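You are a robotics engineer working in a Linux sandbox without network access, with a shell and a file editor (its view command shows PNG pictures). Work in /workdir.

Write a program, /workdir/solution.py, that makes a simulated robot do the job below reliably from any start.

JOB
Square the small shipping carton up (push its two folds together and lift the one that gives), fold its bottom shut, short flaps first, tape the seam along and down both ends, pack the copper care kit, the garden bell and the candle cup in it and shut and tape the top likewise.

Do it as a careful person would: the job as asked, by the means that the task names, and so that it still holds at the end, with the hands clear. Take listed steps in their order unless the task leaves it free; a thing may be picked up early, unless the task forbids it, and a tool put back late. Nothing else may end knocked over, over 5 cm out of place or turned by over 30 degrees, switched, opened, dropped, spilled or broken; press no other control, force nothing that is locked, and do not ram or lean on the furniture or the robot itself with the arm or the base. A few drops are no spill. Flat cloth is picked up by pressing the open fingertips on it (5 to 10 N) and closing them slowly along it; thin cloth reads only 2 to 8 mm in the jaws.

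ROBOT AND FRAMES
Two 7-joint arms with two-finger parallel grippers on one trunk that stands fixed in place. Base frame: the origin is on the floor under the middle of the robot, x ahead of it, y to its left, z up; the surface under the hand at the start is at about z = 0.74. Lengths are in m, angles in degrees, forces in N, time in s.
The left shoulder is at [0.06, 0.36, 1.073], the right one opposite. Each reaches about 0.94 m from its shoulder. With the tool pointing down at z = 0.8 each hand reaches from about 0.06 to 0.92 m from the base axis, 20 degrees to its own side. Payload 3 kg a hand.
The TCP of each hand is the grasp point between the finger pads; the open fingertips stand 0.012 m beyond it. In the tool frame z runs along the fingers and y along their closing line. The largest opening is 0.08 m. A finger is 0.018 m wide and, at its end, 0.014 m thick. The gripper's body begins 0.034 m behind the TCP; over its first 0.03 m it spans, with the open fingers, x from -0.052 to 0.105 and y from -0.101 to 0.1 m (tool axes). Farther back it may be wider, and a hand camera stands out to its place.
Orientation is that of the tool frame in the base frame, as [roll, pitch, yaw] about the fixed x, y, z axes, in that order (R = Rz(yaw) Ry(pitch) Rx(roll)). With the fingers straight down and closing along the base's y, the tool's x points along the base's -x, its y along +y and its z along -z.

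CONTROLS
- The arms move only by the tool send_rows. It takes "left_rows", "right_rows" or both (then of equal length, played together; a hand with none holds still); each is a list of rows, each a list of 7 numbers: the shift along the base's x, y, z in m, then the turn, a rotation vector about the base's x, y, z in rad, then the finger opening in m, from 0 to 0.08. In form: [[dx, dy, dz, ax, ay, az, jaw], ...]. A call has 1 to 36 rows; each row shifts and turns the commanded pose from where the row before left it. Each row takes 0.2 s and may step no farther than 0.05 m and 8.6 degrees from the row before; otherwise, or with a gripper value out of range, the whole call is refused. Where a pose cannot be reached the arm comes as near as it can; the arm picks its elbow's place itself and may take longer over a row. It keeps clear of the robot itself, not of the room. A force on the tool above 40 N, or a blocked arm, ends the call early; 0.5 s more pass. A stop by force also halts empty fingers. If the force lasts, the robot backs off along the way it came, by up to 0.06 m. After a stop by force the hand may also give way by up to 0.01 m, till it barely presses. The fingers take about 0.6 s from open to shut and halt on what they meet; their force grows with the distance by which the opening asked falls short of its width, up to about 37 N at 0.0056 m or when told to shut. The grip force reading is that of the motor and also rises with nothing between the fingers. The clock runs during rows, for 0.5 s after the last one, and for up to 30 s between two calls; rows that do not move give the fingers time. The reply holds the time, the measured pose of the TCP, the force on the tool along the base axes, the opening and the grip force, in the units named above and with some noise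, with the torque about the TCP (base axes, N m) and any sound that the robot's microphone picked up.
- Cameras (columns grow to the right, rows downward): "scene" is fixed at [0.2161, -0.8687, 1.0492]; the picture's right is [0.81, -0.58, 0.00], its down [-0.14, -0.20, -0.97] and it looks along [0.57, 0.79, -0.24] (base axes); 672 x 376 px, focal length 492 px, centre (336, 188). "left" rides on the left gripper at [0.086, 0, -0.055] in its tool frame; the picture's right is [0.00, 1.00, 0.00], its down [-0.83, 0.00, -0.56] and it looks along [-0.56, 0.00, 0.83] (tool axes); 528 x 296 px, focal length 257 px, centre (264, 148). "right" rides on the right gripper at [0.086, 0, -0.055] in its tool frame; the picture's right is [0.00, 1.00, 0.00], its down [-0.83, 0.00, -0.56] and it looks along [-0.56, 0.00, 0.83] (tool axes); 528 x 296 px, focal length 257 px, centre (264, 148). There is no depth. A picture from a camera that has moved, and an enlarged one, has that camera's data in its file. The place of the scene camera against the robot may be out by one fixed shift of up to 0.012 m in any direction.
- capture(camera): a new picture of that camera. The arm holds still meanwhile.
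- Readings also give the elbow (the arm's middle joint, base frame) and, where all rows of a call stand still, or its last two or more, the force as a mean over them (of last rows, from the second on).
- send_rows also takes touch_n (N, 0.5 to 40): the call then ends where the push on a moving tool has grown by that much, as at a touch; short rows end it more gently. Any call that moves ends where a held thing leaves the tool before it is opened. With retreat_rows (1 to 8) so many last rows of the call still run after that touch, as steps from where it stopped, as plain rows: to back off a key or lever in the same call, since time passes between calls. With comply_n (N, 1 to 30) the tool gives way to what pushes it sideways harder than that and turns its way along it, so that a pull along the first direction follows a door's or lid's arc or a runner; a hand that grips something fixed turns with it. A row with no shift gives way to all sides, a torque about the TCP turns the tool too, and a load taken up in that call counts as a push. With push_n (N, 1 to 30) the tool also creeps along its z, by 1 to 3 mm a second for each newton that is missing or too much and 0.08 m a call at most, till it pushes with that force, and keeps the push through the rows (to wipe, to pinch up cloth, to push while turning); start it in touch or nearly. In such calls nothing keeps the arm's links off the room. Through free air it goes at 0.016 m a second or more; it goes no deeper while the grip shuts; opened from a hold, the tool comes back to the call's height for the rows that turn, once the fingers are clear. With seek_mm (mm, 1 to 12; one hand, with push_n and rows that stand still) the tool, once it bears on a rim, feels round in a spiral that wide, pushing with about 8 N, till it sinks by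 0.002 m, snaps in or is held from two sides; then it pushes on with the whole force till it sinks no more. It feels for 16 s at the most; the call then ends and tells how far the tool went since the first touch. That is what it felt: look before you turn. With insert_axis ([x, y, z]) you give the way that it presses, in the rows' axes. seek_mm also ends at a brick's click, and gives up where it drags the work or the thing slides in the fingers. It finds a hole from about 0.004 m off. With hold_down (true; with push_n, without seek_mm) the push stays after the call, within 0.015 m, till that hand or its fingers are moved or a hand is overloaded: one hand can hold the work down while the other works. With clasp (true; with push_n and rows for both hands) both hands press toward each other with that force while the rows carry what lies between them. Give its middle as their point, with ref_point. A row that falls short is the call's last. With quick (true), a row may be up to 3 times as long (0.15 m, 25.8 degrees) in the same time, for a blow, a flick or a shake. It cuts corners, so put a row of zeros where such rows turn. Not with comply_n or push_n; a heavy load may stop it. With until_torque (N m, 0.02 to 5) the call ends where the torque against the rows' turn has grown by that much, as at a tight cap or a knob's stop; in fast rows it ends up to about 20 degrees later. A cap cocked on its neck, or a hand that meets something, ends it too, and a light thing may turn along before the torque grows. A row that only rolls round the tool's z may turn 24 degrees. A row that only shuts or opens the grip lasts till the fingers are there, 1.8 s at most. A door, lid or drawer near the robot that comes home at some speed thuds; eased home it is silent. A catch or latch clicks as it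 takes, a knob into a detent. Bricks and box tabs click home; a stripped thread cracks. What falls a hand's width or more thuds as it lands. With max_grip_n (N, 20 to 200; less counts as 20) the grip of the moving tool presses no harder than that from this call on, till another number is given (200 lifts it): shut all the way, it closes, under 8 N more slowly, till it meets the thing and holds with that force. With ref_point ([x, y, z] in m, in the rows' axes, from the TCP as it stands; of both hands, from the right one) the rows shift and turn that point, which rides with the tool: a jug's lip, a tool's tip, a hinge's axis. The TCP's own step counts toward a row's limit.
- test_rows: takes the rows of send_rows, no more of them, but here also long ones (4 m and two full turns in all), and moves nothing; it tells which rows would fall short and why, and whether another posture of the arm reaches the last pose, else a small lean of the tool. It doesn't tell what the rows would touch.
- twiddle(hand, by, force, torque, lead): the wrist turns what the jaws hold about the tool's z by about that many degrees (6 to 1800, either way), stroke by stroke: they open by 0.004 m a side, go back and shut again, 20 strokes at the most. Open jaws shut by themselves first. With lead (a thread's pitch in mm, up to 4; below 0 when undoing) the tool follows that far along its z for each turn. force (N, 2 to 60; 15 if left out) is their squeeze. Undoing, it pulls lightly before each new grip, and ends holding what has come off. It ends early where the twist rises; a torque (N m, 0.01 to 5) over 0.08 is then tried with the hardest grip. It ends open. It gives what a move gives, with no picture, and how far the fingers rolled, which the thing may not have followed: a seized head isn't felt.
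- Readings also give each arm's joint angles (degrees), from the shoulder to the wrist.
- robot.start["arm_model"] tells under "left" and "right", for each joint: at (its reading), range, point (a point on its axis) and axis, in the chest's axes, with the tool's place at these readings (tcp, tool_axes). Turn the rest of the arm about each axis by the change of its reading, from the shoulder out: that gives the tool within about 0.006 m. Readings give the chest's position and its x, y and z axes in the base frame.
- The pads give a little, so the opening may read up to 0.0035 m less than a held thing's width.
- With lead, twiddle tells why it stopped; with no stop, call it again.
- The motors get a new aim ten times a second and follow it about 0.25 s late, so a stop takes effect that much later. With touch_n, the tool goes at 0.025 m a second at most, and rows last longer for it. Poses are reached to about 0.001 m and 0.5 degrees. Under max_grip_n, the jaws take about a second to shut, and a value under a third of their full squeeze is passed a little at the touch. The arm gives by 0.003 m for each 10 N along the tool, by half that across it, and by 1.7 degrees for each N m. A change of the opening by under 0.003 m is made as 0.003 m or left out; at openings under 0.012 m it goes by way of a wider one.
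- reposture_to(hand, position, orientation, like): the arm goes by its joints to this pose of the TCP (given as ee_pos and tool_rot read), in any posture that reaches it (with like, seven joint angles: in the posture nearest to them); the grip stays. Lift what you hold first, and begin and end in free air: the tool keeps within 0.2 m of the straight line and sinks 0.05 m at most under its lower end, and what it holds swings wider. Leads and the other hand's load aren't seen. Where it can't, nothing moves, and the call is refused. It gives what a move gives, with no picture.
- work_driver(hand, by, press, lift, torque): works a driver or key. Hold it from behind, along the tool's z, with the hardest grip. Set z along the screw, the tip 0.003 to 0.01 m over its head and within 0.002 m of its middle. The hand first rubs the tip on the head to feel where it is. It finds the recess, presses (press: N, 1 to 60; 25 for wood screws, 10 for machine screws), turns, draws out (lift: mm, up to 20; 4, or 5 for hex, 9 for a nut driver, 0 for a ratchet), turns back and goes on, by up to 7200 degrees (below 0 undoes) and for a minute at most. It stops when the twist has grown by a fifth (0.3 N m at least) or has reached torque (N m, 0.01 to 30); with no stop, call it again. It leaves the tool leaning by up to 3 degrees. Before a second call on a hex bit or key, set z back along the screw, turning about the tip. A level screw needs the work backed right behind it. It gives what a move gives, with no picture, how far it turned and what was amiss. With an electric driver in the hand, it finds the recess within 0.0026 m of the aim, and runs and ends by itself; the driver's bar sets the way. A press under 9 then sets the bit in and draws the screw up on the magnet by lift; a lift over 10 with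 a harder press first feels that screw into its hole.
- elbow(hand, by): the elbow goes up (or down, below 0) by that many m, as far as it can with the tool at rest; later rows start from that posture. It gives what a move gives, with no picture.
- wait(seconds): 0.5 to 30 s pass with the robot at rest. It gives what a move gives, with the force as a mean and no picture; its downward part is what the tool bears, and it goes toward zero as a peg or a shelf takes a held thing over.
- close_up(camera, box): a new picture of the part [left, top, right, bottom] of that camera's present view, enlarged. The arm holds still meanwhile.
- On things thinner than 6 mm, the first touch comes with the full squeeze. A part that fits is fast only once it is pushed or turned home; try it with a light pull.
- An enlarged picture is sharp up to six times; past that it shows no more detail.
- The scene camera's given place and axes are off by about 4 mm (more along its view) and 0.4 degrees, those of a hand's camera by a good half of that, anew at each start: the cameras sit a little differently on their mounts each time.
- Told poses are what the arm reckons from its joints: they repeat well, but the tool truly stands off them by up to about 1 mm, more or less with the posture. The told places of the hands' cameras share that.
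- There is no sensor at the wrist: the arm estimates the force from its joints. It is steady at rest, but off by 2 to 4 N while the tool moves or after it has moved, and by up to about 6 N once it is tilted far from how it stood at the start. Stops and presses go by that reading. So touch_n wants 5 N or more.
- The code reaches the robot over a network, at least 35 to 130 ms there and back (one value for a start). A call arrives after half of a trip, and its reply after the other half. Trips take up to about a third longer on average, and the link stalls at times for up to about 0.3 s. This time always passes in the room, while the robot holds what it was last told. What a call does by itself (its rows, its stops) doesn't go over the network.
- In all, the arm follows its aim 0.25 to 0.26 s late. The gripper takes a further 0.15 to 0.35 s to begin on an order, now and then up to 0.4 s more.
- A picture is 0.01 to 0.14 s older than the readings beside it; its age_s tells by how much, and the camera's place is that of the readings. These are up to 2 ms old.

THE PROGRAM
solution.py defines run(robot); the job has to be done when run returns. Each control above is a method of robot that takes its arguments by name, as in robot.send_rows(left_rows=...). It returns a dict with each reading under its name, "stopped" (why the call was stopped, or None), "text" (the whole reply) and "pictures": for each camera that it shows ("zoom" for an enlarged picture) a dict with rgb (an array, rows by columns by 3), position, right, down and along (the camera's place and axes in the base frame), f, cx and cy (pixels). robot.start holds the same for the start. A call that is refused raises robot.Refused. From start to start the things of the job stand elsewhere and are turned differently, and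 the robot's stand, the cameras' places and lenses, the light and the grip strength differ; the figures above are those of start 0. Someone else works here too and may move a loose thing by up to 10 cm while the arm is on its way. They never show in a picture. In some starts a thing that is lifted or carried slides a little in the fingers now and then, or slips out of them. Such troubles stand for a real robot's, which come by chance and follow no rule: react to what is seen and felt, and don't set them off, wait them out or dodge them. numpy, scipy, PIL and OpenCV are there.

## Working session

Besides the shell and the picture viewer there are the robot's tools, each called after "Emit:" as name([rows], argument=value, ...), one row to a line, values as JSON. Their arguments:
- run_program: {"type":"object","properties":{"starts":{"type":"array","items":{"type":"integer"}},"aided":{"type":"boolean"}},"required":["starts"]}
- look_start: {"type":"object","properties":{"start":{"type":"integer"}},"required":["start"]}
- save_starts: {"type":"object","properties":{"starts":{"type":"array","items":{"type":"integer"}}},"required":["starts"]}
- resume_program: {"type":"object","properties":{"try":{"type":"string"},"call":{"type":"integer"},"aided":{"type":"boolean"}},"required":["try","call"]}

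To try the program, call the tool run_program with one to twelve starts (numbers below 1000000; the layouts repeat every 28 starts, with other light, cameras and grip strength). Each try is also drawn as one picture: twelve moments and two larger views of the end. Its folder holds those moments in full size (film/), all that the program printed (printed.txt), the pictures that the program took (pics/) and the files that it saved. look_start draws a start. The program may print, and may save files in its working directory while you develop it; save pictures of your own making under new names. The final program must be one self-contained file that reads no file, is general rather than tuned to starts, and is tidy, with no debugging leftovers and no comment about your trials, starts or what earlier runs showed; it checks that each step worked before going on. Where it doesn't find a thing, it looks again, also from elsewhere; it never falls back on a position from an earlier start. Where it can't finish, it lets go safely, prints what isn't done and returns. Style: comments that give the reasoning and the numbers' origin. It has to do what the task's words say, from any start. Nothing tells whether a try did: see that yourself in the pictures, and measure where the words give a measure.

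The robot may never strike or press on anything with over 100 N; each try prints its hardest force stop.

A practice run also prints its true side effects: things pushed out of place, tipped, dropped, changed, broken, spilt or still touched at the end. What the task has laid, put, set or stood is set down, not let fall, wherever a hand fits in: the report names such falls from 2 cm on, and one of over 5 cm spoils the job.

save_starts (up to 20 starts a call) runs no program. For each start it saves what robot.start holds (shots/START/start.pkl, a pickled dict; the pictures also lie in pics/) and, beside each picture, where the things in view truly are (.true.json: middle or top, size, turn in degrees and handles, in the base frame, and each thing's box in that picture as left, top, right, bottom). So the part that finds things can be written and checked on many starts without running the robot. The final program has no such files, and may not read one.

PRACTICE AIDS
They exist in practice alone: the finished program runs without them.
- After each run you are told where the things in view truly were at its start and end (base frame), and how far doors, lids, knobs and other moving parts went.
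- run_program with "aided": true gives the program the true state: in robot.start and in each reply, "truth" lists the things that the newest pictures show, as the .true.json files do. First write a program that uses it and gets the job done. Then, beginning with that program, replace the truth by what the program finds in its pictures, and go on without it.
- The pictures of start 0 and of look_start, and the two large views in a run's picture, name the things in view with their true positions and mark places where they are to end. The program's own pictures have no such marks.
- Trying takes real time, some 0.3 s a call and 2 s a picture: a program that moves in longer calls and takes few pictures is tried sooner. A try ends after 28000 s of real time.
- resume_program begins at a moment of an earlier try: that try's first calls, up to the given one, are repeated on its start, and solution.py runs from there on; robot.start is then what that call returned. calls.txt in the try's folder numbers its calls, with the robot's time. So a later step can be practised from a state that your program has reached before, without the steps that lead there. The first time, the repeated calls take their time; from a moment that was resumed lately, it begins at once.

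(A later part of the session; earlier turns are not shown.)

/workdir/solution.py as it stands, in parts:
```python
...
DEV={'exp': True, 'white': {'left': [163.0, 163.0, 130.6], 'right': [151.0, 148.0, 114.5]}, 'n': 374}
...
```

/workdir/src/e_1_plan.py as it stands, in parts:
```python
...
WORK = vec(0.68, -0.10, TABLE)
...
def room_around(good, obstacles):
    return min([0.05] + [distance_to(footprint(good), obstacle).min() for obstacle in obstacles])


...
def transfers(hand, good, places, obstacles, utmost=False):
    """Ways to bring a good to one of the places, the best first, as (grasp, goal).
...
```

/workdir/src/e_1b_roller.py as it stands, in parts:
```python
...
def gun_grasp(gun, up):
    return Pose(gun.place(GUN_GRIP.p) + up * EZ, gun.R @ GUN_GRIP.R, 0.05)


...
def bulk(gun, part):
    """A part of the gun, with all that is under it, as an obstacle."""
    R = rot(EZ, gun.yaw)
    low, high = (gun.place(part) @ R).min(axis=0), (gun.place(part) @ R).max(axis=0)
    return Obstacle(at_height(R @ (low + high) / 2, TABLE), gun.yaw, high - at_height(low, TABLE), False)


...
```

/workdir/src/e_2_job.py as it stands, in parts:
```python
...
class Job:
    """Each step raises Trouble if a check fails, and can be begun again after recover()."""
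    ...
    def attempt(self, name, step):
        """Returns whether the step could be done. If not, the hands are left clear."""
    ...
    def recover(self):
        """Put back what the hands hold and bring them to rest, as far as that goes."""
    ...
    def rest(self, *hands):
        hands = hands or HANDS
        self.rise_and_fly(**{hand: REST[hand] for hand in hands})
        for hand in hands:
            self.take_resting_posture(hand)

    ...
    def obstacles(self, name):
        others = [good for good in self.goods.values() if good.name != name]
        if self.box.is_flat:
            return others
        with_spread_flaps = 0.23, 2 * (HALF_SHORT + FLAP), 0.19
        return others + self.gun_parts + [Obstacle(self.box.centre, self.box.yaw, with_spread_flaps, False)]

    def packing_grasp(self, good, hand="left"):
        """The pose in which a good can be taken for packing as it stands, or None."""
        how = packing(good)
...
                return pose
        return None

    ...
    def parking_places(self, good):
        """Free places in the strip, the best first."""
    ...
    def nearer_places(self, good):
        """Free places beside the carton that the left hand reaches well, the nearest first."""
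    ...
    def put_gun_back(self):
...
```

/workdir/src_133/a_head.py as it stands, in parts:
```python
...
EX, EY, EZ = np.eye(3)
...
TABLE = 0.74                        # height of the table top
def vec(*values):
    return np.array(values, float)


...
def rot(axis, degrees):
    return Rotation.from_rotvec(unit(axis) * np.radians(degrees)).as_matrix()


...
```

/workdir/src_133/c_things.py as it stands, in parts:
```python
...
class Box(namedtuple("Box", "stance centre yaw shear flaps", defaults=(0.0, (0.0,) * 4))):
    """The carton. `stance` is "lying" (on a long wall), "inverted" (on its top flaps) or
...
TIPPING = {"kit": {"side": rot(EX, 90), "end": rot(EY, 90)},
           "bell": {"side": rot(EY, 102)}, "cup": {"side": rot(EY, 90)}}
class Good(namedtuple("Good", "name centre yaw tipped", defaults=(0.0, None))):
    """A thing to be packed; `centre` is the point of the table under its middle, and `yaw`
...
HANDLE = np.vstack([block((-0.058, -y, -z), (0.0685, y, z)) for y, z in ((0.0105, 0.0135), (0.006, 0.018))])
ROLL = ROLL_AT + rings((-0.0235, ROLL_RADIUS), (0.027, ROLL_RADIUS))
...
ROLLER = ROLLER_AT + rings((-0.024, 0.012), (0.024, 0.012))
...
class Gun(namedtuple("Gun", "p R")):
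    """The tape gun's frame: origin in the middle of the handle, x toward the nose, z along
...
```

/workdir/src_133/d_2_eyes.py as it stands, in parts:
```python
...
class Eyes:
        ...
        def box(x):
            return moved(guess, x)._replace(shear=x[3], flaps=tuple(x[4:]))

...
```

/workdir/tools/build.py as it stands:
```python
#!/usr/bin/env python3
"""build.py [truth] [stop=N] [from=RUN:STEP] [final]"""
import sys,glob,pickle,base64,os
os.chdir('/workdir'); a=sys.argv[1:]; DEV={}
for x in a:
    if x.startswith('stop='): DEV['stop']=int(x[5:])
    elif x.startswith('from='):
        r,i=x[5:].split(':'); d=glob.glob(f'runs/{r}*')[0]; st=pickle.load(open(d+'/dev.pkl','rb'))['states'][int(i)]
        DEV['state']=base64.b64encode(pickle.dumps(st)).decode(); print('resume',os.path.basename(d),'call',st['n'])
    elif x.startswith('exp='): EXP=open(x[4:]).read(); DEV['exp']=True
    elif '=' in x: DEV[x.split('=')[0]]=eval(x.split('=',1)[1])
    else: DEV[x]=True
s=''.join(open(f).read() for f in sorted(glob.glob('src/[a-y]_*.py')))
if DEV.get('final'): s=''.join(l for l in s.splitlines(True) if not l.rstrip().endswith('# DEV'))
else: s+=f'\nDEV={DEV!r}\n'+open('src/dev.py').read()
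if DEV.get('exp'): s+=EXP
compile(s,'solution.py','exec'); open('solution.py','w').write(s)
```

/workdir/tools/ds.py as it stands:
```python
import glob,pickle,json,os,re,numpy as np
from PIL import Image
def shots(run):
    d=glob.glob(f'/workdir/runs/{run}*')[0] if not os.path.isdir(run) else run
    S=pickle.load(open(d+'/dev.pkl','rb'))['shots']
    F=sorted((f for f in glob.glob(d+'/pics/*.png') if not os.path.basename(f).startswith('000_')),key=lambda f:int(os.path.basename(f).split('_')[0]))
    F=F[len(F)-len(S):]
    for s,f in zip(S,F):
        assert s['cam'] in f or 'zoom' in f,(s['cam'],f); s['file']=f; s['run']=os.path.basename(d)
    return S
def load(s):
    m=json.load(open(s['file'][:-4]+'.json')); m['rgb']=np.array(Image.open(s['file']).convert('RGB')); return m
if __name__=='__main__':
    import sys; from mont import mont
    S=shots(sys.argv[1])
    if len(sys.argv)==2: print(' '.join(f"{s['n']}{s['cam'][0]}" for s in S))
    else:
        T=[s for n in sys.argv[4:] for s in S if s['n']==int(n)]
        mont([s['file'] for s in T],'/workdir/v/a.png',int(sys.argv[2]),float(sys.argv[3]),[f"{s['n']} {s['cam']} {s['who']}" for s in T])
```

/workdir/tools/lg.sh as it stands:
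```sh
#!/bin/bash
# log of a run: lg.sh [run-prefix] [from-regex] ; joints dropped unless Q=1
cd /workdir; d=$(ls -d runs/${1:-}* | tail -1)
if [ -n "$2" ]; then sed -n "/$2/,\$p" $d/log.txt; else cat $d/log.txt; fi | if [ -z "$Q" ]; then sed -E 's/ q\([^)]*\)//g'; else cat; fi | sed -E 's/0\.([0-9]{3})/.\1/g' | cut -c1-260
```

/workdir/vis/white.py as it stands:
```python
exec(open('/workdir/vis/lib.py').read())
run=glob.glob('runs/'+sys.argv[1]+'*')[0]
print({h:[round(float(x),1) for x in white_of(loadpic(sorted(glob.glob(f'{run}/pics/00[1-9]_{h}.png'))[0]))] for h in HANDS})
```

```bash
cd /workdir && cat > ex/t20.py <<'E'
def experiment(job, spy):
    spy.step = '15 tape'
    job.box = Box('upright', WORK, 0.0, -2.6, (90.0,) * 4); job.left_edge = 0.36
    job.eyes.white = {h: vec(*w) for h, w in DEV['white'].items()}
    job.gun_home = Gun(vec(0.7446, -0.6599, 0.769), rot(EZ, 10.8)); job.held['right'] = 'gun', gun_grasp(job.gun_home, 0)
    job.arms.aim['right'] = job.arms.aim['right']._replace(jaw=0.0)
    try:
        job.put_gun_back(); job.rest()
    except Trouble as e:
        print('trouble', e); job.recover()
    print('home', job.gun_home is None); print(job.attempt('tidy', job.tidy_gun))
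E
W=$(python3 vis/white.py 135_start213); python3 tools/build.py exp=ex/t20.py "white=$W" n=446
```

```text
(no output)
```

Emit:
resume_program(try="135_start213", call=446, aided=true)

```text
start 213: the program ran to its end; ended at 787 s after 13 calls; force stops 0; side effects: none; picture: runs/137_start213/film.png
truly, at the start (base frame, m): small shipping carton middle [0.648, -0.185, 0.742], turned -97.0 degrees; copper care kit middle [0.732, 0.086, 0.756], turned 4.0 degrees; small shipping carton inside top [0.599, -0.179, 0.818], turned -97.0 degrees; garden bell middle [0.688, -0.007, 0.765], turned 62.0 degrees; candle cup middle [0.722, 0.187, 0.759], turned -130.0 degrees; small shipping carton back bottom flap middle [0.537, -0.323, 0.751], turned to 0.0 degrees (shut 90.0, open 0.0); small shipping carton right bottom flap middle [0.536, -0.358, 0.744], turned to -0.0 degrees (shut 90.0, open 0.0); small shipping carton back wall middle [0.63, -0.334, 0.751], turned to 178.0 degrees (shut 90.0, open 0.0); small shipping carton right wall middle [0.626, -0.369, 0.744], turned to 2.0 degrees (shut 90.0, open 0.0); small shipping carton front bottom flap middle [0.555, -0.174, 0.742], turned to 0.0 degrees (shut 90.0, open 0.0); small shipping carton left bottom flap middle [0.563, -0.139, 0.748], turned to 0.0 degrees (shut 90.0, open 0.0); small shipping carton back top flap middle [0.723, -0.345, 0.751], turned to 0.0 degrees (shut 90.0, open 0.0); small shipping carton left wall middle [0.652, -0.15, 0.748], turned to 2.0 degrees (shut 90.0, open 0.0); small shipping carton right top flap middle [0.715, -0.38, 0.744], turned to -0.0 degrees (shut 90.0, open 0.0); small shipping carton front top flap middle [0.741, -0.197, 0.742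], turned to 0.0 degrees (shut 90.0, open 0.0); small shipping carton left top flap middle [0.742, -0.161, 0.748], turned to 0.0 degrees (shut 90.0, open 0.0)
truly, at the end (base frame, m): small shipping carton middle [0.68, -0.024, 0.797], turned 1.0 degrees; copper care kit middle [0.685, -0.109, 0.759], turned 92.0 degrees; small shipping carton inside top [0.681, -0.101, 0.748], turned 1.0 degrees; garden bell middle [0.687, -0.134, 0.801], turned -55.0 degrees; candle cup middle [0.685, -0.079, 0.794], turned -118.0 degrees; small shipping carton left top flap middle [0.61, -0.101, 0.847], turned to 94.0 degrees (shut 90.0, open 0.0); small shipping carton front top flap middle [0.68, -0.062, 0.853], turned to 90.4 degrees (shut 90.0, open 0.0); small shipping carton back top flap middle [0.688, -0.14, 0.853], turned to 90.1 degrees (shut 90.0, open 0.0); small shipping carton left wall middle [0.572, -0.103, 0.797], turned to 87.4 degrees (shut 90.0, open 0.0); small shipping carton back wall middle [0.688, -0.178, 0.797], turned to 92.6 degrees (shut 90.0, open 0.0)
truly, parts that move: small shipping carton back bottom flap turns from 90 (shut) to 0 (open) degrees: 0 at the start, -4.4 to 90.4 on the way, 90 at the end; small shipping carton right bottom flap turns from 90 (shut) to 0 (open) degrees: -0 at the start, -0 to 155.4 on the way, 89.7 at the end; small shipping carton back wall turns from 90 (shut) to 0 (open) degrees: 178 at the start, 49.4 to 178 on the way, 92.6 at the end; small shipping carton right wall turns from 90 (shut) to 0 (open) degrees: 2 at the start, 2 to 130.6 on the way, 87.4 at the end; small shipping carton front bottom flap turns from 90 (shut) to 0 (open) degrees: 0 at the start, 0 to 90.5 on the way, 90 at the end; small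 shipping carton left bottom flap turns from 90 (shut) to 0 (open) degrees: 0 at the start, 0 to 165.1 on the way, 94.4 at the end; small shipping carton back top flap turns from 90 (shut) to 0 (open) degrees: 0 at the start, -120 to 90.4 on the way, 90.1 at the end; small shipping carton left wall turns from 90 (shut) to 0 (open) degrees: 2 at the start, 2 to 130.6 on the way, 87.4 at the end
home True
True
ok 16 calls 459
```

```bash
cd /workdir && tools/lg.sh 137 | grep -v "rise_and\|back_off" | cut -c1-200 | head -75
```

```text
   > find_slide (3.4 6.4 -0.6) met 0.65 true (1.6 1.5 0.6)
448 [765] put_gun_back:2122 R p(.668 -.516 .811) F(-0 0 -4) g22.0 
   > find_slide TROUBLE the gun does not sit in the fingers as it should met 0.11
450 [769] put_gun_back:2124 R p(.717 -.665 .890) F(0 1 -4) g22.0 
451 [771] set_down:1593<put_gun_back:2126 R p(.718 -.665 .796) F(-2 0 1) g22.0 
452 [773] set_down:1594<put_gun_back:2126 R p(.718 -.665 .774) F(-3 -1 -3) g22.0 stopped in row 1 (right hand): the force on the tool changed by as much as was asked; the commanded pose now lies on th
453 [775] set_down:1595<put_gun_back:2126 R p(.718 -.665 .775) F(-3 -0 -3) g50.0 
454 [776] put_gun_back:2127 R p(.716 -.665 .918) F(-2 2 1) g50.0 
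455 [779] look_at_gun:1499<put_gun_back:2128 R p(.619 -.480 1.164) F(-2 0 -1) g79.9 
   > find_gun (.7396 -.6616) 11.2 met 0.91
457 [783] rest:1413 L p(.536 .072 1.201) F(-0 0 -2) g79.9 R p(.536 -.271 1.202) F(-2 -2 -2) g79.9 
458 [786] take_resting_posture:1421<rest:1415 L p(.535 .072 1.202) F(0 -1 -1) g79.9 
459 [787] take_resting_posture:1421<rest:1415 R p(.536 -.272 1.201) F(-1 0 -2) g79.9 
```

```bash
cd /workdir && cat > vis/q_right.py <<'E'
exec(open('/workdir/vis/lib.py').read())
import time
def mk(y):
    j=Job.__new__(Job); j.box=Box('upright',vec(0.68,y,TABLE),0.0,-2.6,(0,0,-60,-60)); j.left_edge=0.36; j.squaring_y=WORK[1]; j.goods={}; j.gun_parts=[]; return j
def right(good,gun):
    j=mk(-0.02); j.goods={good.name:good}; j.gun_parts=[bulk(gun,p) for p in (HANDLE,ROLL,ROLLER)]
    if room_around(good,j.gun_parts)<0: return 'g'
    if j.packing_grasp(good,'right'): return 'P'
    places=[good._replace(centre=vec(x,y,TABLE),yaw=-90.0) for x in np.arange(0.78,0.59,-0.03) for y in np.arange(-0.38,-0.25,0.03)]
    free=[p for p in places if room_around(p,j.obstacles(good.name))>0.03 and j.packing_grasp(p,'right')]
    if not free: return '!'
    for u in (False,True):
        if any(transfers('right',good,free,j.obstacles(good.name),u)): return 't'
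    return '.'
def left(good):
    j=mk(-0.10); j.goods={good.name:good}
    if j.packing_grasp(good): return 'P'
    if any(transfers('left',good,j.parking_places(good),j.obstacles(good.name))): return 't'
    j.box=j.box._replace(centre=vec(0.68,-0.25,TABLE))
    if any(transfers('left',good,j.parking_places(good),j.obstacles(good.name))): return 'm'
    if any(transfers('left',good,j.nearer_places(good),j.obstacles(good.name),True)): return 'n'
    if any(transfers('right',good,j.nearer_places(good),j.obstacles(good.name),True)): return 'r'
    return '.'
from multiprocessing import Pool
def cell(a):
    name,tip,yaw,x,y,old=a
    global arm_passes
    if old: arm_passes=lambda *a:True
    else: arm_passes=AP
    g=Good(name,vec(x,y,TABLE),yaw,tip)
    if abs(x-0.68)<0.14 and abs(y+0.10)<0.10: return '#'
    return left(g) if y>-0.13 else right(g,Gun(vec(0.64,-0.49,0.769),rot(EZ,11)))
AP=arm_passes
ys=np.arange(0.3,-0.51,-0.04); xs=np.arange(0.94,0.55,-0.06); print(TIPPING['bell'].keys(),TIPPING['cup'].keys()); t=time.time()
with Pool() as P:
  for name,tip,yaw in (('bell',None,0),('cup',None,0),('bell',list(TIPPING['bell'])[0],30),('cup',list(TIPPING['cup'])[0],100)):
    print(name,tip,'  new | without forearm test')
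    for x in xs:
        print(f'{x:.2f}',*[''.join(P.map(cell,[(name,tip,yaw,x,y,o) for y in ys])) for o in (0,1)])
print(time.time()-t)
E
nproc; timeout 500 python3 vis/q_right.py
```

```text
2
dict_keys(['side']) dict_keys(['side'])
bell None   new | without forearm test
0.94 ttttn........ttttt... ttttn......ttttttt...
0.88 PPPPttmmn....PPPPt.gg PPPPttmmnr...PPPPt.gg
0.82 PPPPPtmm#####tPPPgggg PPPPPtmm#####tPPPgggg
0.76 PPPPPtmm#####tPPPgggg PPPPPtmm#####tPPPgggg
0.70 PPPPPtmm#####tPPPgggg PPPPPtmm#####tPPPgggg
0.64 PPPPPtmm#####tPPPPPgg PPPPPtmm#####tPPPPPgg
0.58 PPPPPtmm#####tPPPPPgg PPPPPtmm#####tPPPPPgg
cup None   new | without forearm test
0.94 ttttn........tttttt.. ttttn......tttttttt..
0.88 ttttttmmn....ttttt.gg ttttttmmnr...ttttt.gg
0.82 PPPPttmm#####PPPPgggg PPPPttmm#####PPPPgggg
0.76 PPPPPtmm#####tPPPgggg PPPPPtmm#####tPPPgggg
0.70 PPPPPtmm#####tPPPgggg PPPPPtmm#####tPPPgggg
0.64 PPPPPtmm#####tPPPPPgg PPPPPtmm#####tPPPPPgg
0.58 PPPPPtmm#####tPPPPPPg PPPPPtmm#####tPPPPPPg
bell side   new | without forearm test
0.94 tn...........ttttt... tn..........tttttt...
0.88 PPttmm........PPPt..g PPtttm.r......PPPt..g
0.82 PPPPPmmm#####.tPtgggg PPPPPmmm#####.tPtgggg
0.76 PPPPtmmm#####.tt.gggg PPPPtmmm#####.tt.gggg
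0.70 PPPPmmmm#####.tP.gggg PPPPmmmm#####.tP.gggg
0.64 PPPPtmmm#####..PPttgg PPPPtmmm#####..PPttgg
0.58 PPPPtmmm#####.tPPPt.g PPPPtmmm#####.tPPPt.g
cup side   new | without forearm test
0.94 ..................... .....................
0.88 ...................gg ...................gg
0.82 ttttttmm#####.PPPgggg ttttttmm#####.PPPgggg
0.76 PPPPPmmm#####.PPPgggg PPPPPmmm#####.PPPgggg
0.70 PPPPPmmm#####.PPPgggg PPPPPmmm#####.PPPgggg
0.64 PPPPPmmm#####.PPPPtgg PPPPPmmm#####.PPPPtgg
0.58 PPPPPmmm#####.PPPPPPg PPPPPmmm#####.PPPPPPg
45.53020358085632
```

```bash
cd /workdir && python3 tools/build.py final && cp solution.py sol_138.py && rm -rf src_138 && cp -r src src_138 && grep -c "DEV" solution.py; awk 'length>110' solution.py | wc -l; python3 -m pyflakes solution.py; diff sol_133.py solution.py | head -220
```

```text
0
0
1045a1046,1059
> def arm_passes(hand, start, end, obstacles):
>     """Whether hand and forearm, which is 0.11 m thick, get past the standing box. The
>     forearm is taken to run straight to the shoulder; in fact the elbow is higher."""
>     tall = [obstacle for obstacle in obstacles if obstacle.size[2] > 0.1]
>     for t in np.linspace(0, 1, 7) if tall else ():
>         pose = Pose(start.p + t * (end.p - start.p), matrix(t * rotvec(end.R @ start.R.T)) @ start.R)
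>         axis, wrist = pose.R[:, 2], pose.p - 0.207 * pose.R[:, 2]
>         joint = wrist + 0.088 * unit(np.cross(axis, np.cross(SHOULDER[hand] - wrist, axis)))
>         forearm = np.vstack([wrist, np.linspace(joint, SHOULDER[hand], 20)])
>         if clearance(pose, tall) < 0 or min(distance_to(forearm, o).min() for o in tall) < 0.055:
>             return False
>     return True
> 
> 
1107c1121,1122
<                 if strain(hand, goal) < 0.9 and clearance(goal, obstacles) > 0.008:
---
>                 if (strain(hand, goal) < 0.9 and clearance(goal, obstacles) > 0.008 and
>                         arm_passes(hand, grasp, goal, obstacles)):
1299a1315
>         self.gun_parts = []     # as obstacles, once a good has come to lie on the gun's side
1481c1497
<     def look_at_goods(self, names):
---
>     def look_at_goods(self, names, hand="left"):
1497c1513
<         self.search(find, "left")
---
>         self.search(find, hand)
1505c1521
<         return others + [Obstacle(self.box.centre, self.box.yaw, with_spread_flaps, False)]
---
>         return others + self.gun_parts + [Obstacle(self.box.centre, self.box.yaw, with_spread_flaps, False)]
1507c1523
<     def packing_grasp(self, good):
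---
>     def packing_grasp(self, good, hand="left"):
1510,1511c1526,1527
<         for pose, _, _ in grasps("left", good, how.ahead, how.up, [how.lean], self.obstacles(good.name)):
<             if strain("left", pose) < 0.9 and good.tipped != "end":
---
>         for pose, _, _ in grasps(hand, good, how.ahead, how.up, [how.lean], self.obstacles(good.name)):
>             if strain(hand, pose) < 0.9 and good.tipped != "end":
1625,1630c1641,1653
<     def make_room(self, good):
<         """Park the goods anew. From one that has come to lie close to it, the box is first
<         drawn away by 0.15 m, which lets the hand's bar in between."""
<         if not any(transfers("left", good, self.parking_places(good), self.obstacles(good.name))):
<             self.swivel(0, WORK - 0.15 * EY)
<         self.park_goods()
---
>     def ready_on_left(self, good):
>         """If need be, park the goods anew. From one that has come to lie close to it, the
>         box is first drawn away by 0.15 m, which lets the hand's bar in between."""
>         if self.packing_grasp(good) is None:
>             if not any(transfers("left", good, self.parking_places(good), self.obstacles(good.name))):
>                 self.swivel(0, WORK - 0.15 * EY)
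>             self.park_goods()
>             self.rest()
>         self.swivel(0)
> 
>     def ready_on_right(self, good):
>         """A good that has rolled past the box is packed by the right hand, which may have to
>         bring it nearer first. The box gives way by 0.08 m, as far as that hand reaches into it."""
1631a1655,1665
>         self.swivel(0, WORK + 0.08 * EY)
>         self.rise_and_fly(left=LEFT_ASIDE)
>         gun = self.look_at_gun()
>         self.gun_parts = [bulk(gun, part) for part in (HANDLE, ROLL, ROLLER)]
>         if self.packing_grasp(good, "right") is None:
>             places = [good._replace(centre=vec(x, y, TABLE), yaw=-90.0)
>                       for x in np.arange(0.78, 0.59, -0.03) for y in np.arange(-0.38, -0.25, 0.03)]
>             free = [place for place in places if room_around(place, self.obstacles(good.name)) > 0.03 and
>                     self.packing_grasp(place, "right")]
>             if any(self.transfer("right", good, free, utmost) for utmost in (False, True)):
>                 self.look_at_goods([good.name], "right")
1641c1675,1676
<     def pack(self, name):
---
>     def is_on_table(self, name):
>         """A good that has slipped out of the fingers may be in the box already, or beyond it."""
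1645,1648c1680,1695
<             if not self.is_packed(name):       # as it would be, had it slipped out over the box
<                 raise
<         else:
<             self.put_in_box(name)
---
>             if self.is_packed(name):
>                 return False
>             self.rest("left")
>             self.look_at_goods([name], "right")
>         return True
> 
>     def pack(self, name):
>         if self.is_on_table(name):
>             good = self.goods[name]
>             if good.centre[1] > WORK[1] - 0.03:
>                 self.ready_on_left(good)
>                 self.put_in_box("left", name)
>             else:
>                 self.ready_on_right(good)
>                 self.put_in_box("right", name)
>                 self.rest("right")
1653,1659c1700,1702
<     def put_in_box(self, name):
<         arms = self.arms
<         if self.packing_grasp(self.goods[name]) is None:
<             self.make_room(self.goods[name])
<         self.swivel(0)
<         good = self.goods[name]
<         how, grasp = packing(good), self.packing_grasp(good)
---
>     def put_in_box(self, hand, name):
>         arms, good = self.arms, self.goods[name]
>         how, grasp = packing(good), self.packing_grasp(good, hand)
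1662c1705
<         self.take("left", good, grasp)
---
>         self.take(hand, good, grasp)
1664,1665c1707,1708
<         arms.move(left=Pose(at_height(arms.aim["left"].p, above.p[2])), speed=0.1)
<         arms.fly(left=above, speed=0.15)
---
>         arms.move(speed=0.1, **{hand: raised(hand, arms.aim[hand], above.p[2])})
>         arms.fly(speed=0.15, **{hand: above})
1667,1668c1710,1711
<         arms.move(left=self.in_box(how, how.height + 0.1), speed=0.07)
<         if arms.move(left=self.in_box(how, how.height + 0.025), touch=20):
---
>         arms.move(speed=0.07, **{hand: self.in_box(how, how.height + 0.1)})
>         if arms.move(touch=20, **{hand: self.in_box(how, how.height + 0.025)}):
1670,1671c1713,1714
<         self.set_down("left", self.in_box(how, how.height), 0.07)
<         arms.move(left=above, speed=0.1)
---
>         self.set_down(hand, self.in_box(how, how.height), 0.07)
>         arms.move(speed=0.1, **{hand: above})
2061,2062c2104,2107
<     def put_gun_back(self):
<         arms, home = self.arms, self.gun_home
---
>     def gun_hold(self):
>         """The grip on the gun as it is now, and the clearance to carry it with. A gun that
>         cannot be made out has slid along its handle. Most of the handle's length is then
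>         allowed for, so that it is laid down short rather than in the spare rolls ahead."""
2064c2109
<             grip, clearance = slid_grip(self.eyes.find_slide()), 0.05
---
>             return slid_grip(self.eyes.find_slide()), 0.05
2066c2111,2118
<             grip, clearance = slid_grip((0.05, 0, 0)), 0.12       # somewhere along the handle
---
>             return slid_grip((0.09, 0, 0)), 0.12
> 
>     def put_gun_back(self):
>         arms, home = self.arms, self.gun_home
>         level = gun_way(home, *self.gun_hold())[1:]
>         arms.fly(right=level[::-1])
>         grip, clearance = self.gun_hold()       # again, for it slides most easily while it hangs
>         arms.fly(right=gun_way(home, grip, clearance)[1::-1])
2068d2119
<         arms.fly(right=gun_way(home, grip, clearance)[::-1])
python3.13: No module named pyflakes
```

Emit:
run_program(starts=[220,221,222,223,224,225,226,227,228,229,230,231])

```text
start 220: the program ran to its end; ended at 741 s after 420 calls; force stops 0; side effects: none; picture: runs/138_start220/film.png
truly, at the start (base frame, m): small shipping carton middle [0.74, -0.125, 0.742], turned -90.0 degrees; copper care kit middle [0.701, 0.26, 0.756], turned 138.0 degrees; small shipping carton inside top [0.69, -0.125, 0.818], turned -90.0 degrees; garden bell middle [0.735, 0.13, 0.765], turned 176.0 degrees; candle cup middle [0.856, 0.165, 0.759], turned -140.0 degrees; small shipping carton back bottom flap middle [0.646, -0.275, 0.751], turned to 0.0 degrees (shut 90.0, open 0.0); small shipping carton right bottom flap middle [0.65, -0.31, 0.744], turned to -0.0 degrees (shut 90.0, open 0.0); small shipping carton back wall middle [0.74, -0.275, 0.751], turned to 178.0 degrees (shut 90.0, open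 0.0); small shipping carton front bottom flap middle [0.646, -0.125, 0.742], turned to 0.0 degrees (shut 90.0, open 0.0); small shipping carton left bottom flap middle [0.65, -0.09, 0.748], turned to 0.0 degrees (shut 90.0, open 0.0); small shipping carton left wall middle [0.74, -0.09, 0.748], turned to 2.0 degrees (shut 90.0, open 0.0); small shipping carton back top flap middle [0.834, -0.275, 0.751], turned to 0.0 degrees (shut 90.0, open 0.0); small shipping carton front top flap middle [0.834, -0.125, 0.742], turned to 0.0 degrees (shut 90.0, open 0.0); small shipping carton left top flap middle [0.83, -0.09, 0.748], turned to 0.0 degrees (shut 90.0, open 0.0)
truly, at the end (base frame, m): small shipping carton middle [0.678, -0.023, 0.797], turned 1.0 degrees; small shipping carton front top flap middle [0.679, -0.062, 0.853], turned to 90.4 degrees (shut 90.0, open 0.0); small shipping carton left top flap middle [0.608, -0.099, 0.846], turned to 95.1 degrees (shut 90.0, open 0.0); small shipping carton back top flap middle [0.686, -0.139, 0.853], turned to 90.1 degrees (shut 90.0, open 0.0); small shipping carton left wall middle [0.57, -0.102, 0.797], turned to 87.4 degrees (shut 90.0, open 0.0); small shipping carton back wall middle [0.687, -0.177, 0.797], turned to 92.6 degrees (shut 90.0, open 0.0)
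truly, parts that move: small shipping carton back bottom flap turns from 90 (shut) to 0 (open) degrees: 0 at the start, -4.9 to 90.4 on the way, 90 at the end; small shipping carton right bottom flap turns from 90 (shut) to 0 (open) degrees: -0 at the start, -0 to 157.5 on the way, 90.3 at the end; small shipping carton back wall turns from 90 (shut) to 0 (open) degrees: 178 at the start, 49.8 to 178 on the way, 92.6 at the end; small shipping carton front bottom flap turns from 90 (shut) to 0 (open) degrees: 0 at the start, 0 to 90.5 on the way, 90 at the end; small shipping carton left bottom flap turns from 90 (shut) to 0 (open) degrees: 0 at the start, 0 to 161.9 on the way, 92.6 at the end; small shipping carton left wall turns from 90 (shut) to 0 (open) degrees: 2 at the start, 2 to 130.2 on the way, 87.4 at the end; small shipping carton back top flap turns from 90 (shut) to 0 (open) degrees: 0 at the start, -119.4 to 90.4 on the way, 90.1 at the end; small shipping carton front top flap turns from 90 (shut) to 0 (open) degrees: 0 at the start, -120.3 to 90.4 on the way, 90.4 at the end
The goods are packed and the carton is taped at both ends.

start 221: the program ran to its end; ended at 814 s after 476 calls; force stops 0; side effects: none; picture: runs/138_start221/film.png
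truly, at the start (base frame, m): small shipping carton middle [0.744, -0.184, 0.742], turned -132.0 degrees; copper care kit middle [0.639, 0.102, 0.756], turned 114.0 degrees; small shipping carton inside top [0.708, -0.151, 0.818], turned -132.0 degrees; garden bell middle [0.794, 0.042, 0.765], turned -24.0 degrees; candle cup middle [0.778, 0.179, 0.759], turned 85.0 degrees; small shipping carton back bottom flap middle [0.574, -0.231, 0.751], turned to 0.0 degrees (shut 90.0, open 0.0); small shipping carton right bottom flap middle [0.553, -0.26, 0.744], turned to -0.0 degrees (shut 90.0, open 0.0); small shipping carton back wall middle [0.643, -0.295, 0.751], turned to 178.0 degrees (shut 90.0, open 0.0); small shipping carton back top flap middle [0.713, -0.358, 0.751], turned to 0.0 degrees (shut 90.0, open 0.0); small shipping carton front bottom flap middle [0.675, -0.121, 0.742], turned to 0.0 degrees (shut 90.0, open 0.0); small shipping carton left bottom flap middle [0.702, -0.097, 0.748], turned to 0.0 degrees (shut 90.0, open 0.0); small shipping carton left wall middle [0.768, -0.158, 0.748], turned to 2.0 degrees (shut 90.0, open 0.0); small shipping carton front top flap middle [0.814, -0.247, 0.742], turned to 0.0 degrees (shut 90.0, open 0.0); small shipping carton left top flap middle [0.835, -0.219, 0.748], turned to 0.0 degrees (shut 90.0, open 0.0)
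truly, at the end (base frame, m): small shipping carton middle [0.678, -0.023, 0.797], turned 0.0 degrees; small shipping carton left top flap middle [0.608, -0.099, 0.847], turned to 93.1 degrees (shut 90.0, open 0.0); small shipping carton front top flap middle [0.678, -0.062, 0.853], turned to 90.4 degrees (shut 90.0, open 0.0); small shipping carton back top flap middle [0.685, -0.139, 0.853], turned to 90.2 degrees (shut 90.0, open 0.0); small shipping carton left wall middle [0.57, -0.101, 0.797], turned to 87.5 degrees (shut 90.0, open 0.0); small shipping carton back wall middle [0.686, -0.177, 0.797], turned to 92.5 degrees (shut 90.0, open 0.0)
truly, parts that move: small shipping carton back bottom flap turns from 90 (shut) to 0 (open) degrees: 0 at the start, -4.2 to 90.5 on the way, 90 at the end; small shipping carton right bottom flap turns from 90 (shut) to 0 (open) degrees: -0 at the start, -0 to 162.4 on the way, 92.6 at the end; small shipping carton back wall turns from 90 (shut) to 0 (open) degrees: 178 at the start, 49.5 to 178 on the way, 92.5 at the end; small shipping carton back top flap turns from 90 (shut) to 0 (open) degrees: 0 at the start, -119.3 to 90.4 on the way, 90.2 at the end; small shipping carton front bottom flap turns from 90 (shut) to 0 (open) degrees: 0 at the start, 0 to 90.4 on the way, 90 at the end; small shipping carton left bottom flap turns from 90 (shut) to 0 (open) degrees: 0 at the start, 0 to 155.9 on the way, 89.7 at the end; small shipping carton left wall turns from 90 (shut) to 0 (open) degrees: 2 at the start, 2 to 130.5 on the way, 87.5 at the end; small shipping carton front top flap turns from 90 (shut) to 0 (open) degrees: 0 at the start, -119.9 to 90.4 on the way, 90.4 at the end
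Trying to tape the bottom: the gun does not sit in the fingers as it should
Trying to pack the care kit: stopped in row 7 (left hand): the held thing left the tool; the commanded pose is now the measured one
The goods are packed and the carton is taped at both ends.

start 222: the program ran to its end; ended at 775 s after 437 calls; force stops 0; side effects: none; picture: runs/138_start222/film.png
truly, at the start (base frame, m): small shipping carton middle [0.722, -0.269, 0.742], turned -90.0 degrees; copper care kit middle [0.605, 0.007, 0.756], turned 9.0 degrees; small shipping carton inside top [0.672, -0.269, 0.818], turned -90.0 degrees; garden bell middle [0.713, 0.052, 0.765], turned 152.0 degrees; candle cup middle [0.714, -0.079, 0.759], turned 115.0 degrees; small shipping carton back bottom flap middle [0.627, -0.418, 0.751], turned to 0.0 degrees (shut 90.0, open 0.0); small shipping carton front bottom flap middle [0.628, -0.268, 0.742], turned to 0.0 degrees (shut 90.0, open 0.0); small shipping carton left bottom flap middle [0.632, -0.233, 0.748], turned to 0.0 degrees (shut 90.0, open 0.0); small shipping carton right bottom flap middle [0.631, -0.453, 0.744], turned to -0.0 degrees (shut 90.0, open 0.0); small shipping carton back wall middle [0.721, -0.419, 0.751], turned to 178.0 degrees (shut 90.0, open 0.0); small shipping carton left wall middle [0.722, -0.234, 0.748], turned to 2.0 degrees (shut 90.0, open 0.0)
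truly, at the end (base frame, m): small shipping carton middle [0.675, -0.023, 0.797], turned 1.0 degrees; small shipping carton front top flap middle [0.676, -0.061, 0.853], turned to 90.4 degrees (shut 90.0, open 0.0); small shipping carton left top flap middle [0.606, -0.099, 0.846], turned to 94.0 degrees (shut 90.0, open 0.0); small shipping carton back top flap middle [0.684, -0.138, 0.853], turned to 90.2 degrees (shut 90.0, open 0.0); small shipping carton left wall middle [0.568, -0.101, 0.797], turned to 87.4 degrees (shut 90.0, open 0.0); small shipping carton back wall middle [0.684, -0.176, 0.797], turned to 92.6 degrees (shut 90.0, open 0.0)
truly, parts that move: small shipping carton back bottom flap turns from 90 (shut) to 0 (open) degrees: 0 at the start, -5 to 90.4 on the way, 90 at the end; small shipping carton front bottom flap turns from 90 (shut) to 0 (open) degrees: 0 at the start, 0 to 90.5 on the way, 90 at the end; small shipping carton left bottom flap turns from 90 (shut) to 0 (open) degrees: 0 at the start, 0 to 162.1 on the way, 92.8 at the end; small shipping carton right bottom flap turns from 90 (shut) to 0 (open) degrees: -0 at the start, -0 to 157.1 on the way, 90.2 at the end; small shipping carton back wall turns from 90 (shut) to 0 (open) degrees: 178 at the start, 49.4 to 178 on the way, 92.6 at the end; small shipping carton left wall turns from 90 (shut) to 0 (open) degrees: 2 at the start, 2 to 130.6 on the way, 87.4 at the end; small shipping carton left top flap turns from 90 (shut) to 0 (open) degrees: 0 at the start, -0.1 to 158.5 on the way, 94 at the end; small shipping carton front top flap turns from 90 (shut) to 0 (open) degrees: 0 at the start, -120 to 90.4 on the way, 90.4 at the end
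Trying to move the goods aside: the cup is not between the fingers
The goods are packed and the carton is taped at both ends.

start 223: the program ran to its end; ended at 780 s after 423 calls; force stops 0; side effects: none; picture: runs/138_start223/film.png
truly, at the start (base frame, m): small shipping carton middle [0.667, -0.135, 0.742], turned -74.0 degrees; copper care kit middle [0.673, 0.143, 0.756], turned -35.0 degrees; small shipping carton inside top [0.619, -0.149, 0.818], turned -74.0 degrees; garden bell middle [0.818, 0.067, 0.765], turned 56.0 degrees; candle cup middle [0.895, 0.205, 0.759], turned -89.0 degrees; small shipping carton back bottom flap middle [0.617, -0.305, 0.751], turned to 0.0 degrees (shut 90.0, open 0.0); small shipping carton right bottom flap middle [0.631, -0.338, 0.744], turned to -0.0 degrees (shut 90.0, open 0.0); small shipping carton front bottom flap middle [0.577, -0.161, 0.742], turned to 0.0 degrees (shut 90.0, open 0.0); small shipping carton left bottom flap middle [0.571, -0.126, 0.748], turned to 0.0 degrees (shut 90.0, open 0.0); small shipping carton back wall middle [0.708, -0.28, 0.751], turned to 178.0 degrees (shut 90.0, open 0.0); small shipping carton left wall middle [0.657, -0.101, 0.748], turned to 2.0 degrees (shut 90.0, open 0.0); small shipping carton back top flap middle [0.798, -0.254, 0.751], turned to 0.0 degrees (shut 90.0, open 0.0); small shipping carton front top flap middle [0.757, -0.11, 0.742], turned to 0.0 degrees (shut 90.0, open 0.0); small shipping carton left top flap middle [0.744, -0.077, 0.748], turned to 0.0 degrees (shut 90.0, open 0.0)
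truly, at the end (base frame, m): small shipping carton middle [0.677, -0.024, 0.797], turned 1.0 degrees; small shipping carton front top flap middle [0.677, -0.062, 0.853], turned to 90.4 degrees (shut 90.0, open 0.0); small shipping carton left top flap middle [0.607, -0.1, 0.846], turned to 94.0 degrees (shut 90.0, open 0.0); small shipping carton back top flap middle [0.684, -0.139, 0.853], turned to 90.1 degrees (shut 90.0, open 0.0); small shipping carton left wall middle [0.569, -0.102, 0.797], turned to 87.5 degrees (shut 90.0, open 0.0); small shipping carton back wall middle [0.685, -0.177, 0.797], turned to 92.5 degrees (shut 90.0, open 0.0)
truly, parts that move: small shipping carton back bottom flap turns from 90 (shut) to 0 (open) degrees: 0 at the start, -4.3 to 90.4 on the way, 90 at the end; small shipping carton right bottom flap turns from 90 (shut) to 0 (open) degrees: -0 at the start, -0 to 158.2 on the way, 91 at the end; small shipping carton front bottom flap turns from 90 (shut) to 0 (open) degrees: 0 at the start, 0 to 90.5 on the way, 90 at the end; small shipping carton left bottom flap turns from 90 (shut) to 0 (open) degrees: 0 at the start, 0 to 161.1 on the way, 92.5 at the end; small shipping carton back wall turns from 90 (shut) to 0 (open) degrees: 178 at the start, 49.3 to 178 on the way, 92.5 at the end; small shipping carton left wall turns from 90 (shut) to 0 (open) degrees: 2 at the start, 2 to 130.7 on the way, 87.5 at the end; small shipping carton back top flap turns from 90 (shut) to 0 (open) degrees: 0 at the start, -119.4 to 90.5 on the way, 90.1 at the end; small shipping carton front top flap turns from 90 (shut) to 0 (open) degrees: 0 at the start, -120.4 to 90.4 on the way, 90.4 at the end
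The goods are packed and the carton is taped at both ends.

start 224: the program ran to its end; ended at 778 s after 447 calls; force stops 1, the hardest at 40 N; side effects: none; picture: runs/138_start224/film.png
truly, at the start (base frame, m): small shipping carton middle [0.715, -0.266, 0.742], turned -80.0 degrees; copper care kit middle [0.596, -0.058, 0.756], turned -92.0 degrees; small shipping carton inside top [0.667, -0.275, 0.818], turned -80.0 degrees; garden bell middle [0.69, 0.044, 0.765], turned 49.0 degrees; candle cup middle [0.774, -0.06, 0.759], turned 167.0 degrees; small shipping carton front bottom flap middle [0.623, -0.283, 0.742], turned to 0.0 degrees (shut 90.0, open 0.0); small shipping carton left bottom flap middle [0.621, -0.248, 0.748], turned to 0.0 degrees (shut 90.0, open 0.0); small shipping carton back bottom flap middle [0.65, -0.431, 0.751], turned to 0.0 degrees (shut 90.0, open 0.0); small shipping carton right bottom flap middle [0.66, -0.464, 0.744], turned to -0.0 degrees (shut 90.0, open 0.0); small shipping carton left wall middle [0.709, -0.232, 0.748], turned to 2.0 degrees (shut 90.0, open 0.0); small shipping carton back wall middle [0.742, -0.414, 0.751], turned to 178.0 degrees (shut 90.0, open 0.0); small shipping carton left top flap middle [0.798, -0.216, 0.748], turned to 0.0 degrees (shut 90.0, open 0.0); small shipping carton front top flap middle [0.808, -0.25, 0.742], turned to 0.0 degrees (shut 90.0, open 0.0); small shipping carton back top flap middle [0.834, -0.397, 0.751], turned to 0.0 degrees (shut 90.0, open 0.0)
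truly, at the end (base frame, m): small shipping carton middle [0.678, -0.023, 0.797], turned 1.0 degrees; small shipping carton front top flap middle [0.678, -0.062, 0.853], turned to 90.4 degrees (shut 90.0, open 0.0); small shipping carton left top flap middle [0.608, -0.1, 0.846], turned to 94.9 degrees (shut 90.0, open 0.0); small shipping carton back top flap middle [0.686, -0.139, 0.853], turned to 90.2 degrees (shut 90.0, open 0.0); small shipping carton left wall middle [0.57, -0.102, 0.797], turned to 87.4 degrees (shut 90.0, open 0.0); small shipping carton back wall middle [0.686, -0.177, 0.797], turned to 92.6 degrees (shut 90.0, open 0.0)
truly, parts that move: small shipping carton front bottom flap turns from 90 (shut) to 0 (open) degrees: 0 at the start, 0 to 90.4 on the way, 90 at the end; small shipping carton left bottom flap turns from 90 (shut) to 0 (open) degrees: 0 at the start, 0 to 154.2 on the way, 89.7 at the end; small shipping carton back bottom flap turns from 90 (shut) to 0 (open) degrees: 0 at the start, -5.2 to 90.5 on the way, 90 at the end; small shipping carton right bottom flap turns from 90 (shut) to 0 (open) degrees: -0 at the start, -0 to 166.7 on the way, 95.2 at the end; small shipping carton left wall turns from 90 (shut) to 0 (open) degrees: 2 at the start, 2 to 131 on the way, 87.4 at the end; small shipping carton back wall turns from 90 (shut) to 0 (open) degrees: 178 at the start, 49 to 178 on the way, 92.6 at the end; small shipping carton left top flap turns from 90 (shut) to 0 (open) degrees: 0 at the start, 0 to 159.7 on the way, 94.9 at the end; small shipping carton front top flap turns from 90 (shut) to 0 (open) degrees: 0 at the start, -119.2 to 90.4 on the way, 90.4 at the end
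Trying to square the carton up: stopped in row 3 (left hand): the force on the tool passed its limit at 40 N (the readings are from after the stop); the commanded pose is now the measured one
The goods are packed and the carton is taped at both ends.

start 225: the program ran to its end; ended at 776 s after 453 calls; force stops 0; side effects: none; picture: runs/138_start225/film.png
truly, at the start (base frame, m): small shipping carton middle [0.722, -0.187, 0.742], turned -94.0 degrees; copper care kit middle [0.641, 0.145, 0.756], turned -134.0 degrees; small shipping carton inside top [0.673, -0.184, 0.818], turned -94.0 degrees; garden bell middle [0.636, 0.006, 0.765], turned -126.0 degrees; candle cup middle [0.807, 0.145, 0.759], turned -129.0 degrees; small shipping carton front bottom flap middle [0.628, -0.181, 0.742], turned to 0.0 degrees (shut 90.0, open 0.0); small shipping carton left bottom flap middle [0.635, -0.146, 0.748], turned to 0.0 degrees (shut 90.0, open 0.0); small shipping carton back bottom flap middle [0.618, -0.33, 0.751], turned to 0.0 degrees (shut 90.0, open 0.0); small shipping carton left wall middle [0.724, -0.152, 0.748], turned to 2.0 degrees (shut 90.0, open 0.0); small shipping carton back wall middle [0.712, -0.336, 0.751], turned to 178.0 degrees (shut 90.0, open 0.0); small shipping carton left top flap middle [0.814, -0.158, 0.748], turned to 0.0 degrees (shut 90.0, open 0.0)
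truly, at the end (base frame, m): small shipping carton middle [0.681, -0.023, 0.797], turned 0.0 degrees; small shipping carton front top flap middle [0.682, -0.062, 0.853], turned to 90.4 degrees (shut 90.0, open 0.0); small shipping carton left top flap middle [0.611, -0.099, 0.847], turned to 93.7 degrees (shut 90.0, open 0.0); small shipping carton back top flap middle [0.689, -0.139, 0.853], turned to 90.2 degrees (shut 90.0, open 0.0); small shipping carton left wall middle [0.573, -0.101, 0.797], turned to 87.4 degrees (shut 90.0, open 0.0); small shipping carton back wall middle [0.689, -0.177, 0.797], turned to 92.6 degrees (shut 90.0, open 0.0)
truly, parts that move: small shipping carton front bottom flap turns from 90 (shut) to 0 (open) degrees: 0 at the start, 0 to 90.4 on the way, 90 at the end; small shipping carton left bottom flap turns from 90 (shut) to 0 (open) degrees: 0 at the start, 0 to 156.7 on the way, 89.8 at the end; small shipping carton back bottom flap turns from 90 (shut) to 0 (open) degrees: 0 at the start, -4.9 to 90.5 on the way, 90 at the end; small shipping carton left wall turns from 90 (shut) to 0 (open) degrees: 2 at the start, 2 to 130.2 on the way, 87.4 at the end; small shipping carton back wall turns from 90 (shut) to 0 (open) degrees: 178 at the start, 49.8 to 178 on the way, 92.6 at the end; small shipping carton left top flap turns from 90 (shut) to 0 (open) degrees: 0 at the start, 0 to 158.1 on the way, 93.7 at the end; small shipping carton front top flap turns from 90 (shut) to 0 (open) degrees: 0 at the start, -117.1 to 90.4 on the way, 90.4 at the end; small shipping carton back top flap turns from 90 (shut) to 0 (open) degrees: 0 at the start, -118.4 to 90.5 on the way, 90.2 at the end
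Trying to pack the bell: the bell is not between the fingers
The goods are packed and the carton is taped at both ends.

start 226: the program ran to its end; ended at 738 s after 411 calls; force stops 0; side effects: none; picture: runs/138_start226/film.png
truly, at the start (base frame, m): small shipping carton middle [0.74, -0.175, 0.742], turned -90.0 degrees; copper care kit middle [0.685, 0.122, 0.756], turned 26.0 degrees; small shipping carton inside top [0.69, -0.175, 0.818], turned -90.0 degrees; garden bell middle [0.784, 0.125, 0.765], turned -76.0 degrees; candle cup middle [0.805, 0.207, 0.759], turned 146.0 degrees; small shipping carton back bottom flap middle [0.646, -0.325, 0.751], turned to 0.0 degrees (shut 90.0, open 0.0); small shipping carton back wall middle [0.74, -0.325, 0.751], turned to 178.0 degrees (shut 90.0, open 0.0); small shipping carton front bottom flap middle [0.646, -0.175, 0.742], turned to 0.0 degrees (shut 90.0, open 0.0); small shipping carton left bottom flap middle [0.65, -0.14, 0.748], turned to 0.0 degrees (shut 90.0, open 0.0); small shipping carton back top flap middle [0.834, -0.325, 0.751], turned to 0.0 degrees (shut 90.0, open 0.0); small shipping carton left wall middle [0.74, -0.14, 0.748], turned to 2.0 degrees (shut 90.0, open 0.0); small shipping carton front top flap middle [0.834, -0.175, 0.742], turned to 0.0 degrees (shut 90.0, open 0.0); red tape gun middle [0.774, -0.606, 0.769], turned 10.0 degrees
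truly, at the end (base frame, m): small shipping carton middle [0.677, -0.024, 0.797], turned 1.0 degrees; small shipping carton front top flap middle [0.677, -0.062, 0.853], turned to 90.4 degrees (shut 90.0, open 0.0); small shipping carton left top flap middle [0.607, -0.1, 0.846], turned to 94.3 degrees (shut 90.0, open 0.0); small shipping carton back top flap middle [0.685, -0.139, 0.853], turned to 90.1 degrees (shut 90.0, open 0.0); small shipping carton left wall middle [0.569, -0.102, 0.797], turned to 87.5 degrees (shut 90.0, open 0.0); small shipping carton back wall middle [0.686, -0.177, 0.797], turned to 92.5 degrees (shut 90.0, open 0.0)
truly, parts that move: small shipping carton back bottom flap turns from 90 (shut) to 0 (open) degrees: 0 at the start, -5 to 90.4 on the way, 90 at the end; small shipping carton back wall turns from 90 (shut) to 0 (open) degrees: 178 at the start, 49.5 to 178 on the way, 92.5 at the end; small shipping carton front bottom flap turns from 90 (shut) to 0 (open) degrees: 0 at the start, 0 to 90.5 on the way, 90 at the end; small shipping carton left bottom flap turns from 90 (shut) to 0 (open) degrees: 0 at the start, 0 to 160 on the way, 91.8 at the end; small shipping carton back top flap turns from 90 (shut) to 0 (open) degrees: 0 at the start, -119.3 to 90.4 on the way, 90.1 at the end; small shipping carton left wall turns from 90 (shut) to 0 (open) degrees: 2 at the start, 2 to 130.5 on the way, 87.5 at the end; small shipping carton front top flap turns from 90 (shut) to 0 (open) degrees: 0 at the start, -117.9 to 90.4 on the way, 90.4 at the end; small shipping carton left top flap turns from 90 (shut) to 0 (open) degrees: 0 at the start, 0 to 158.8 on the way, 94.3 at the end
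The goods are packed and the carton is taped at both ends.

start 227: the program ran to its end; ended at 787 s after 433 calls; force stops 0; side effects: none; picture: runs/138_start227/film.png
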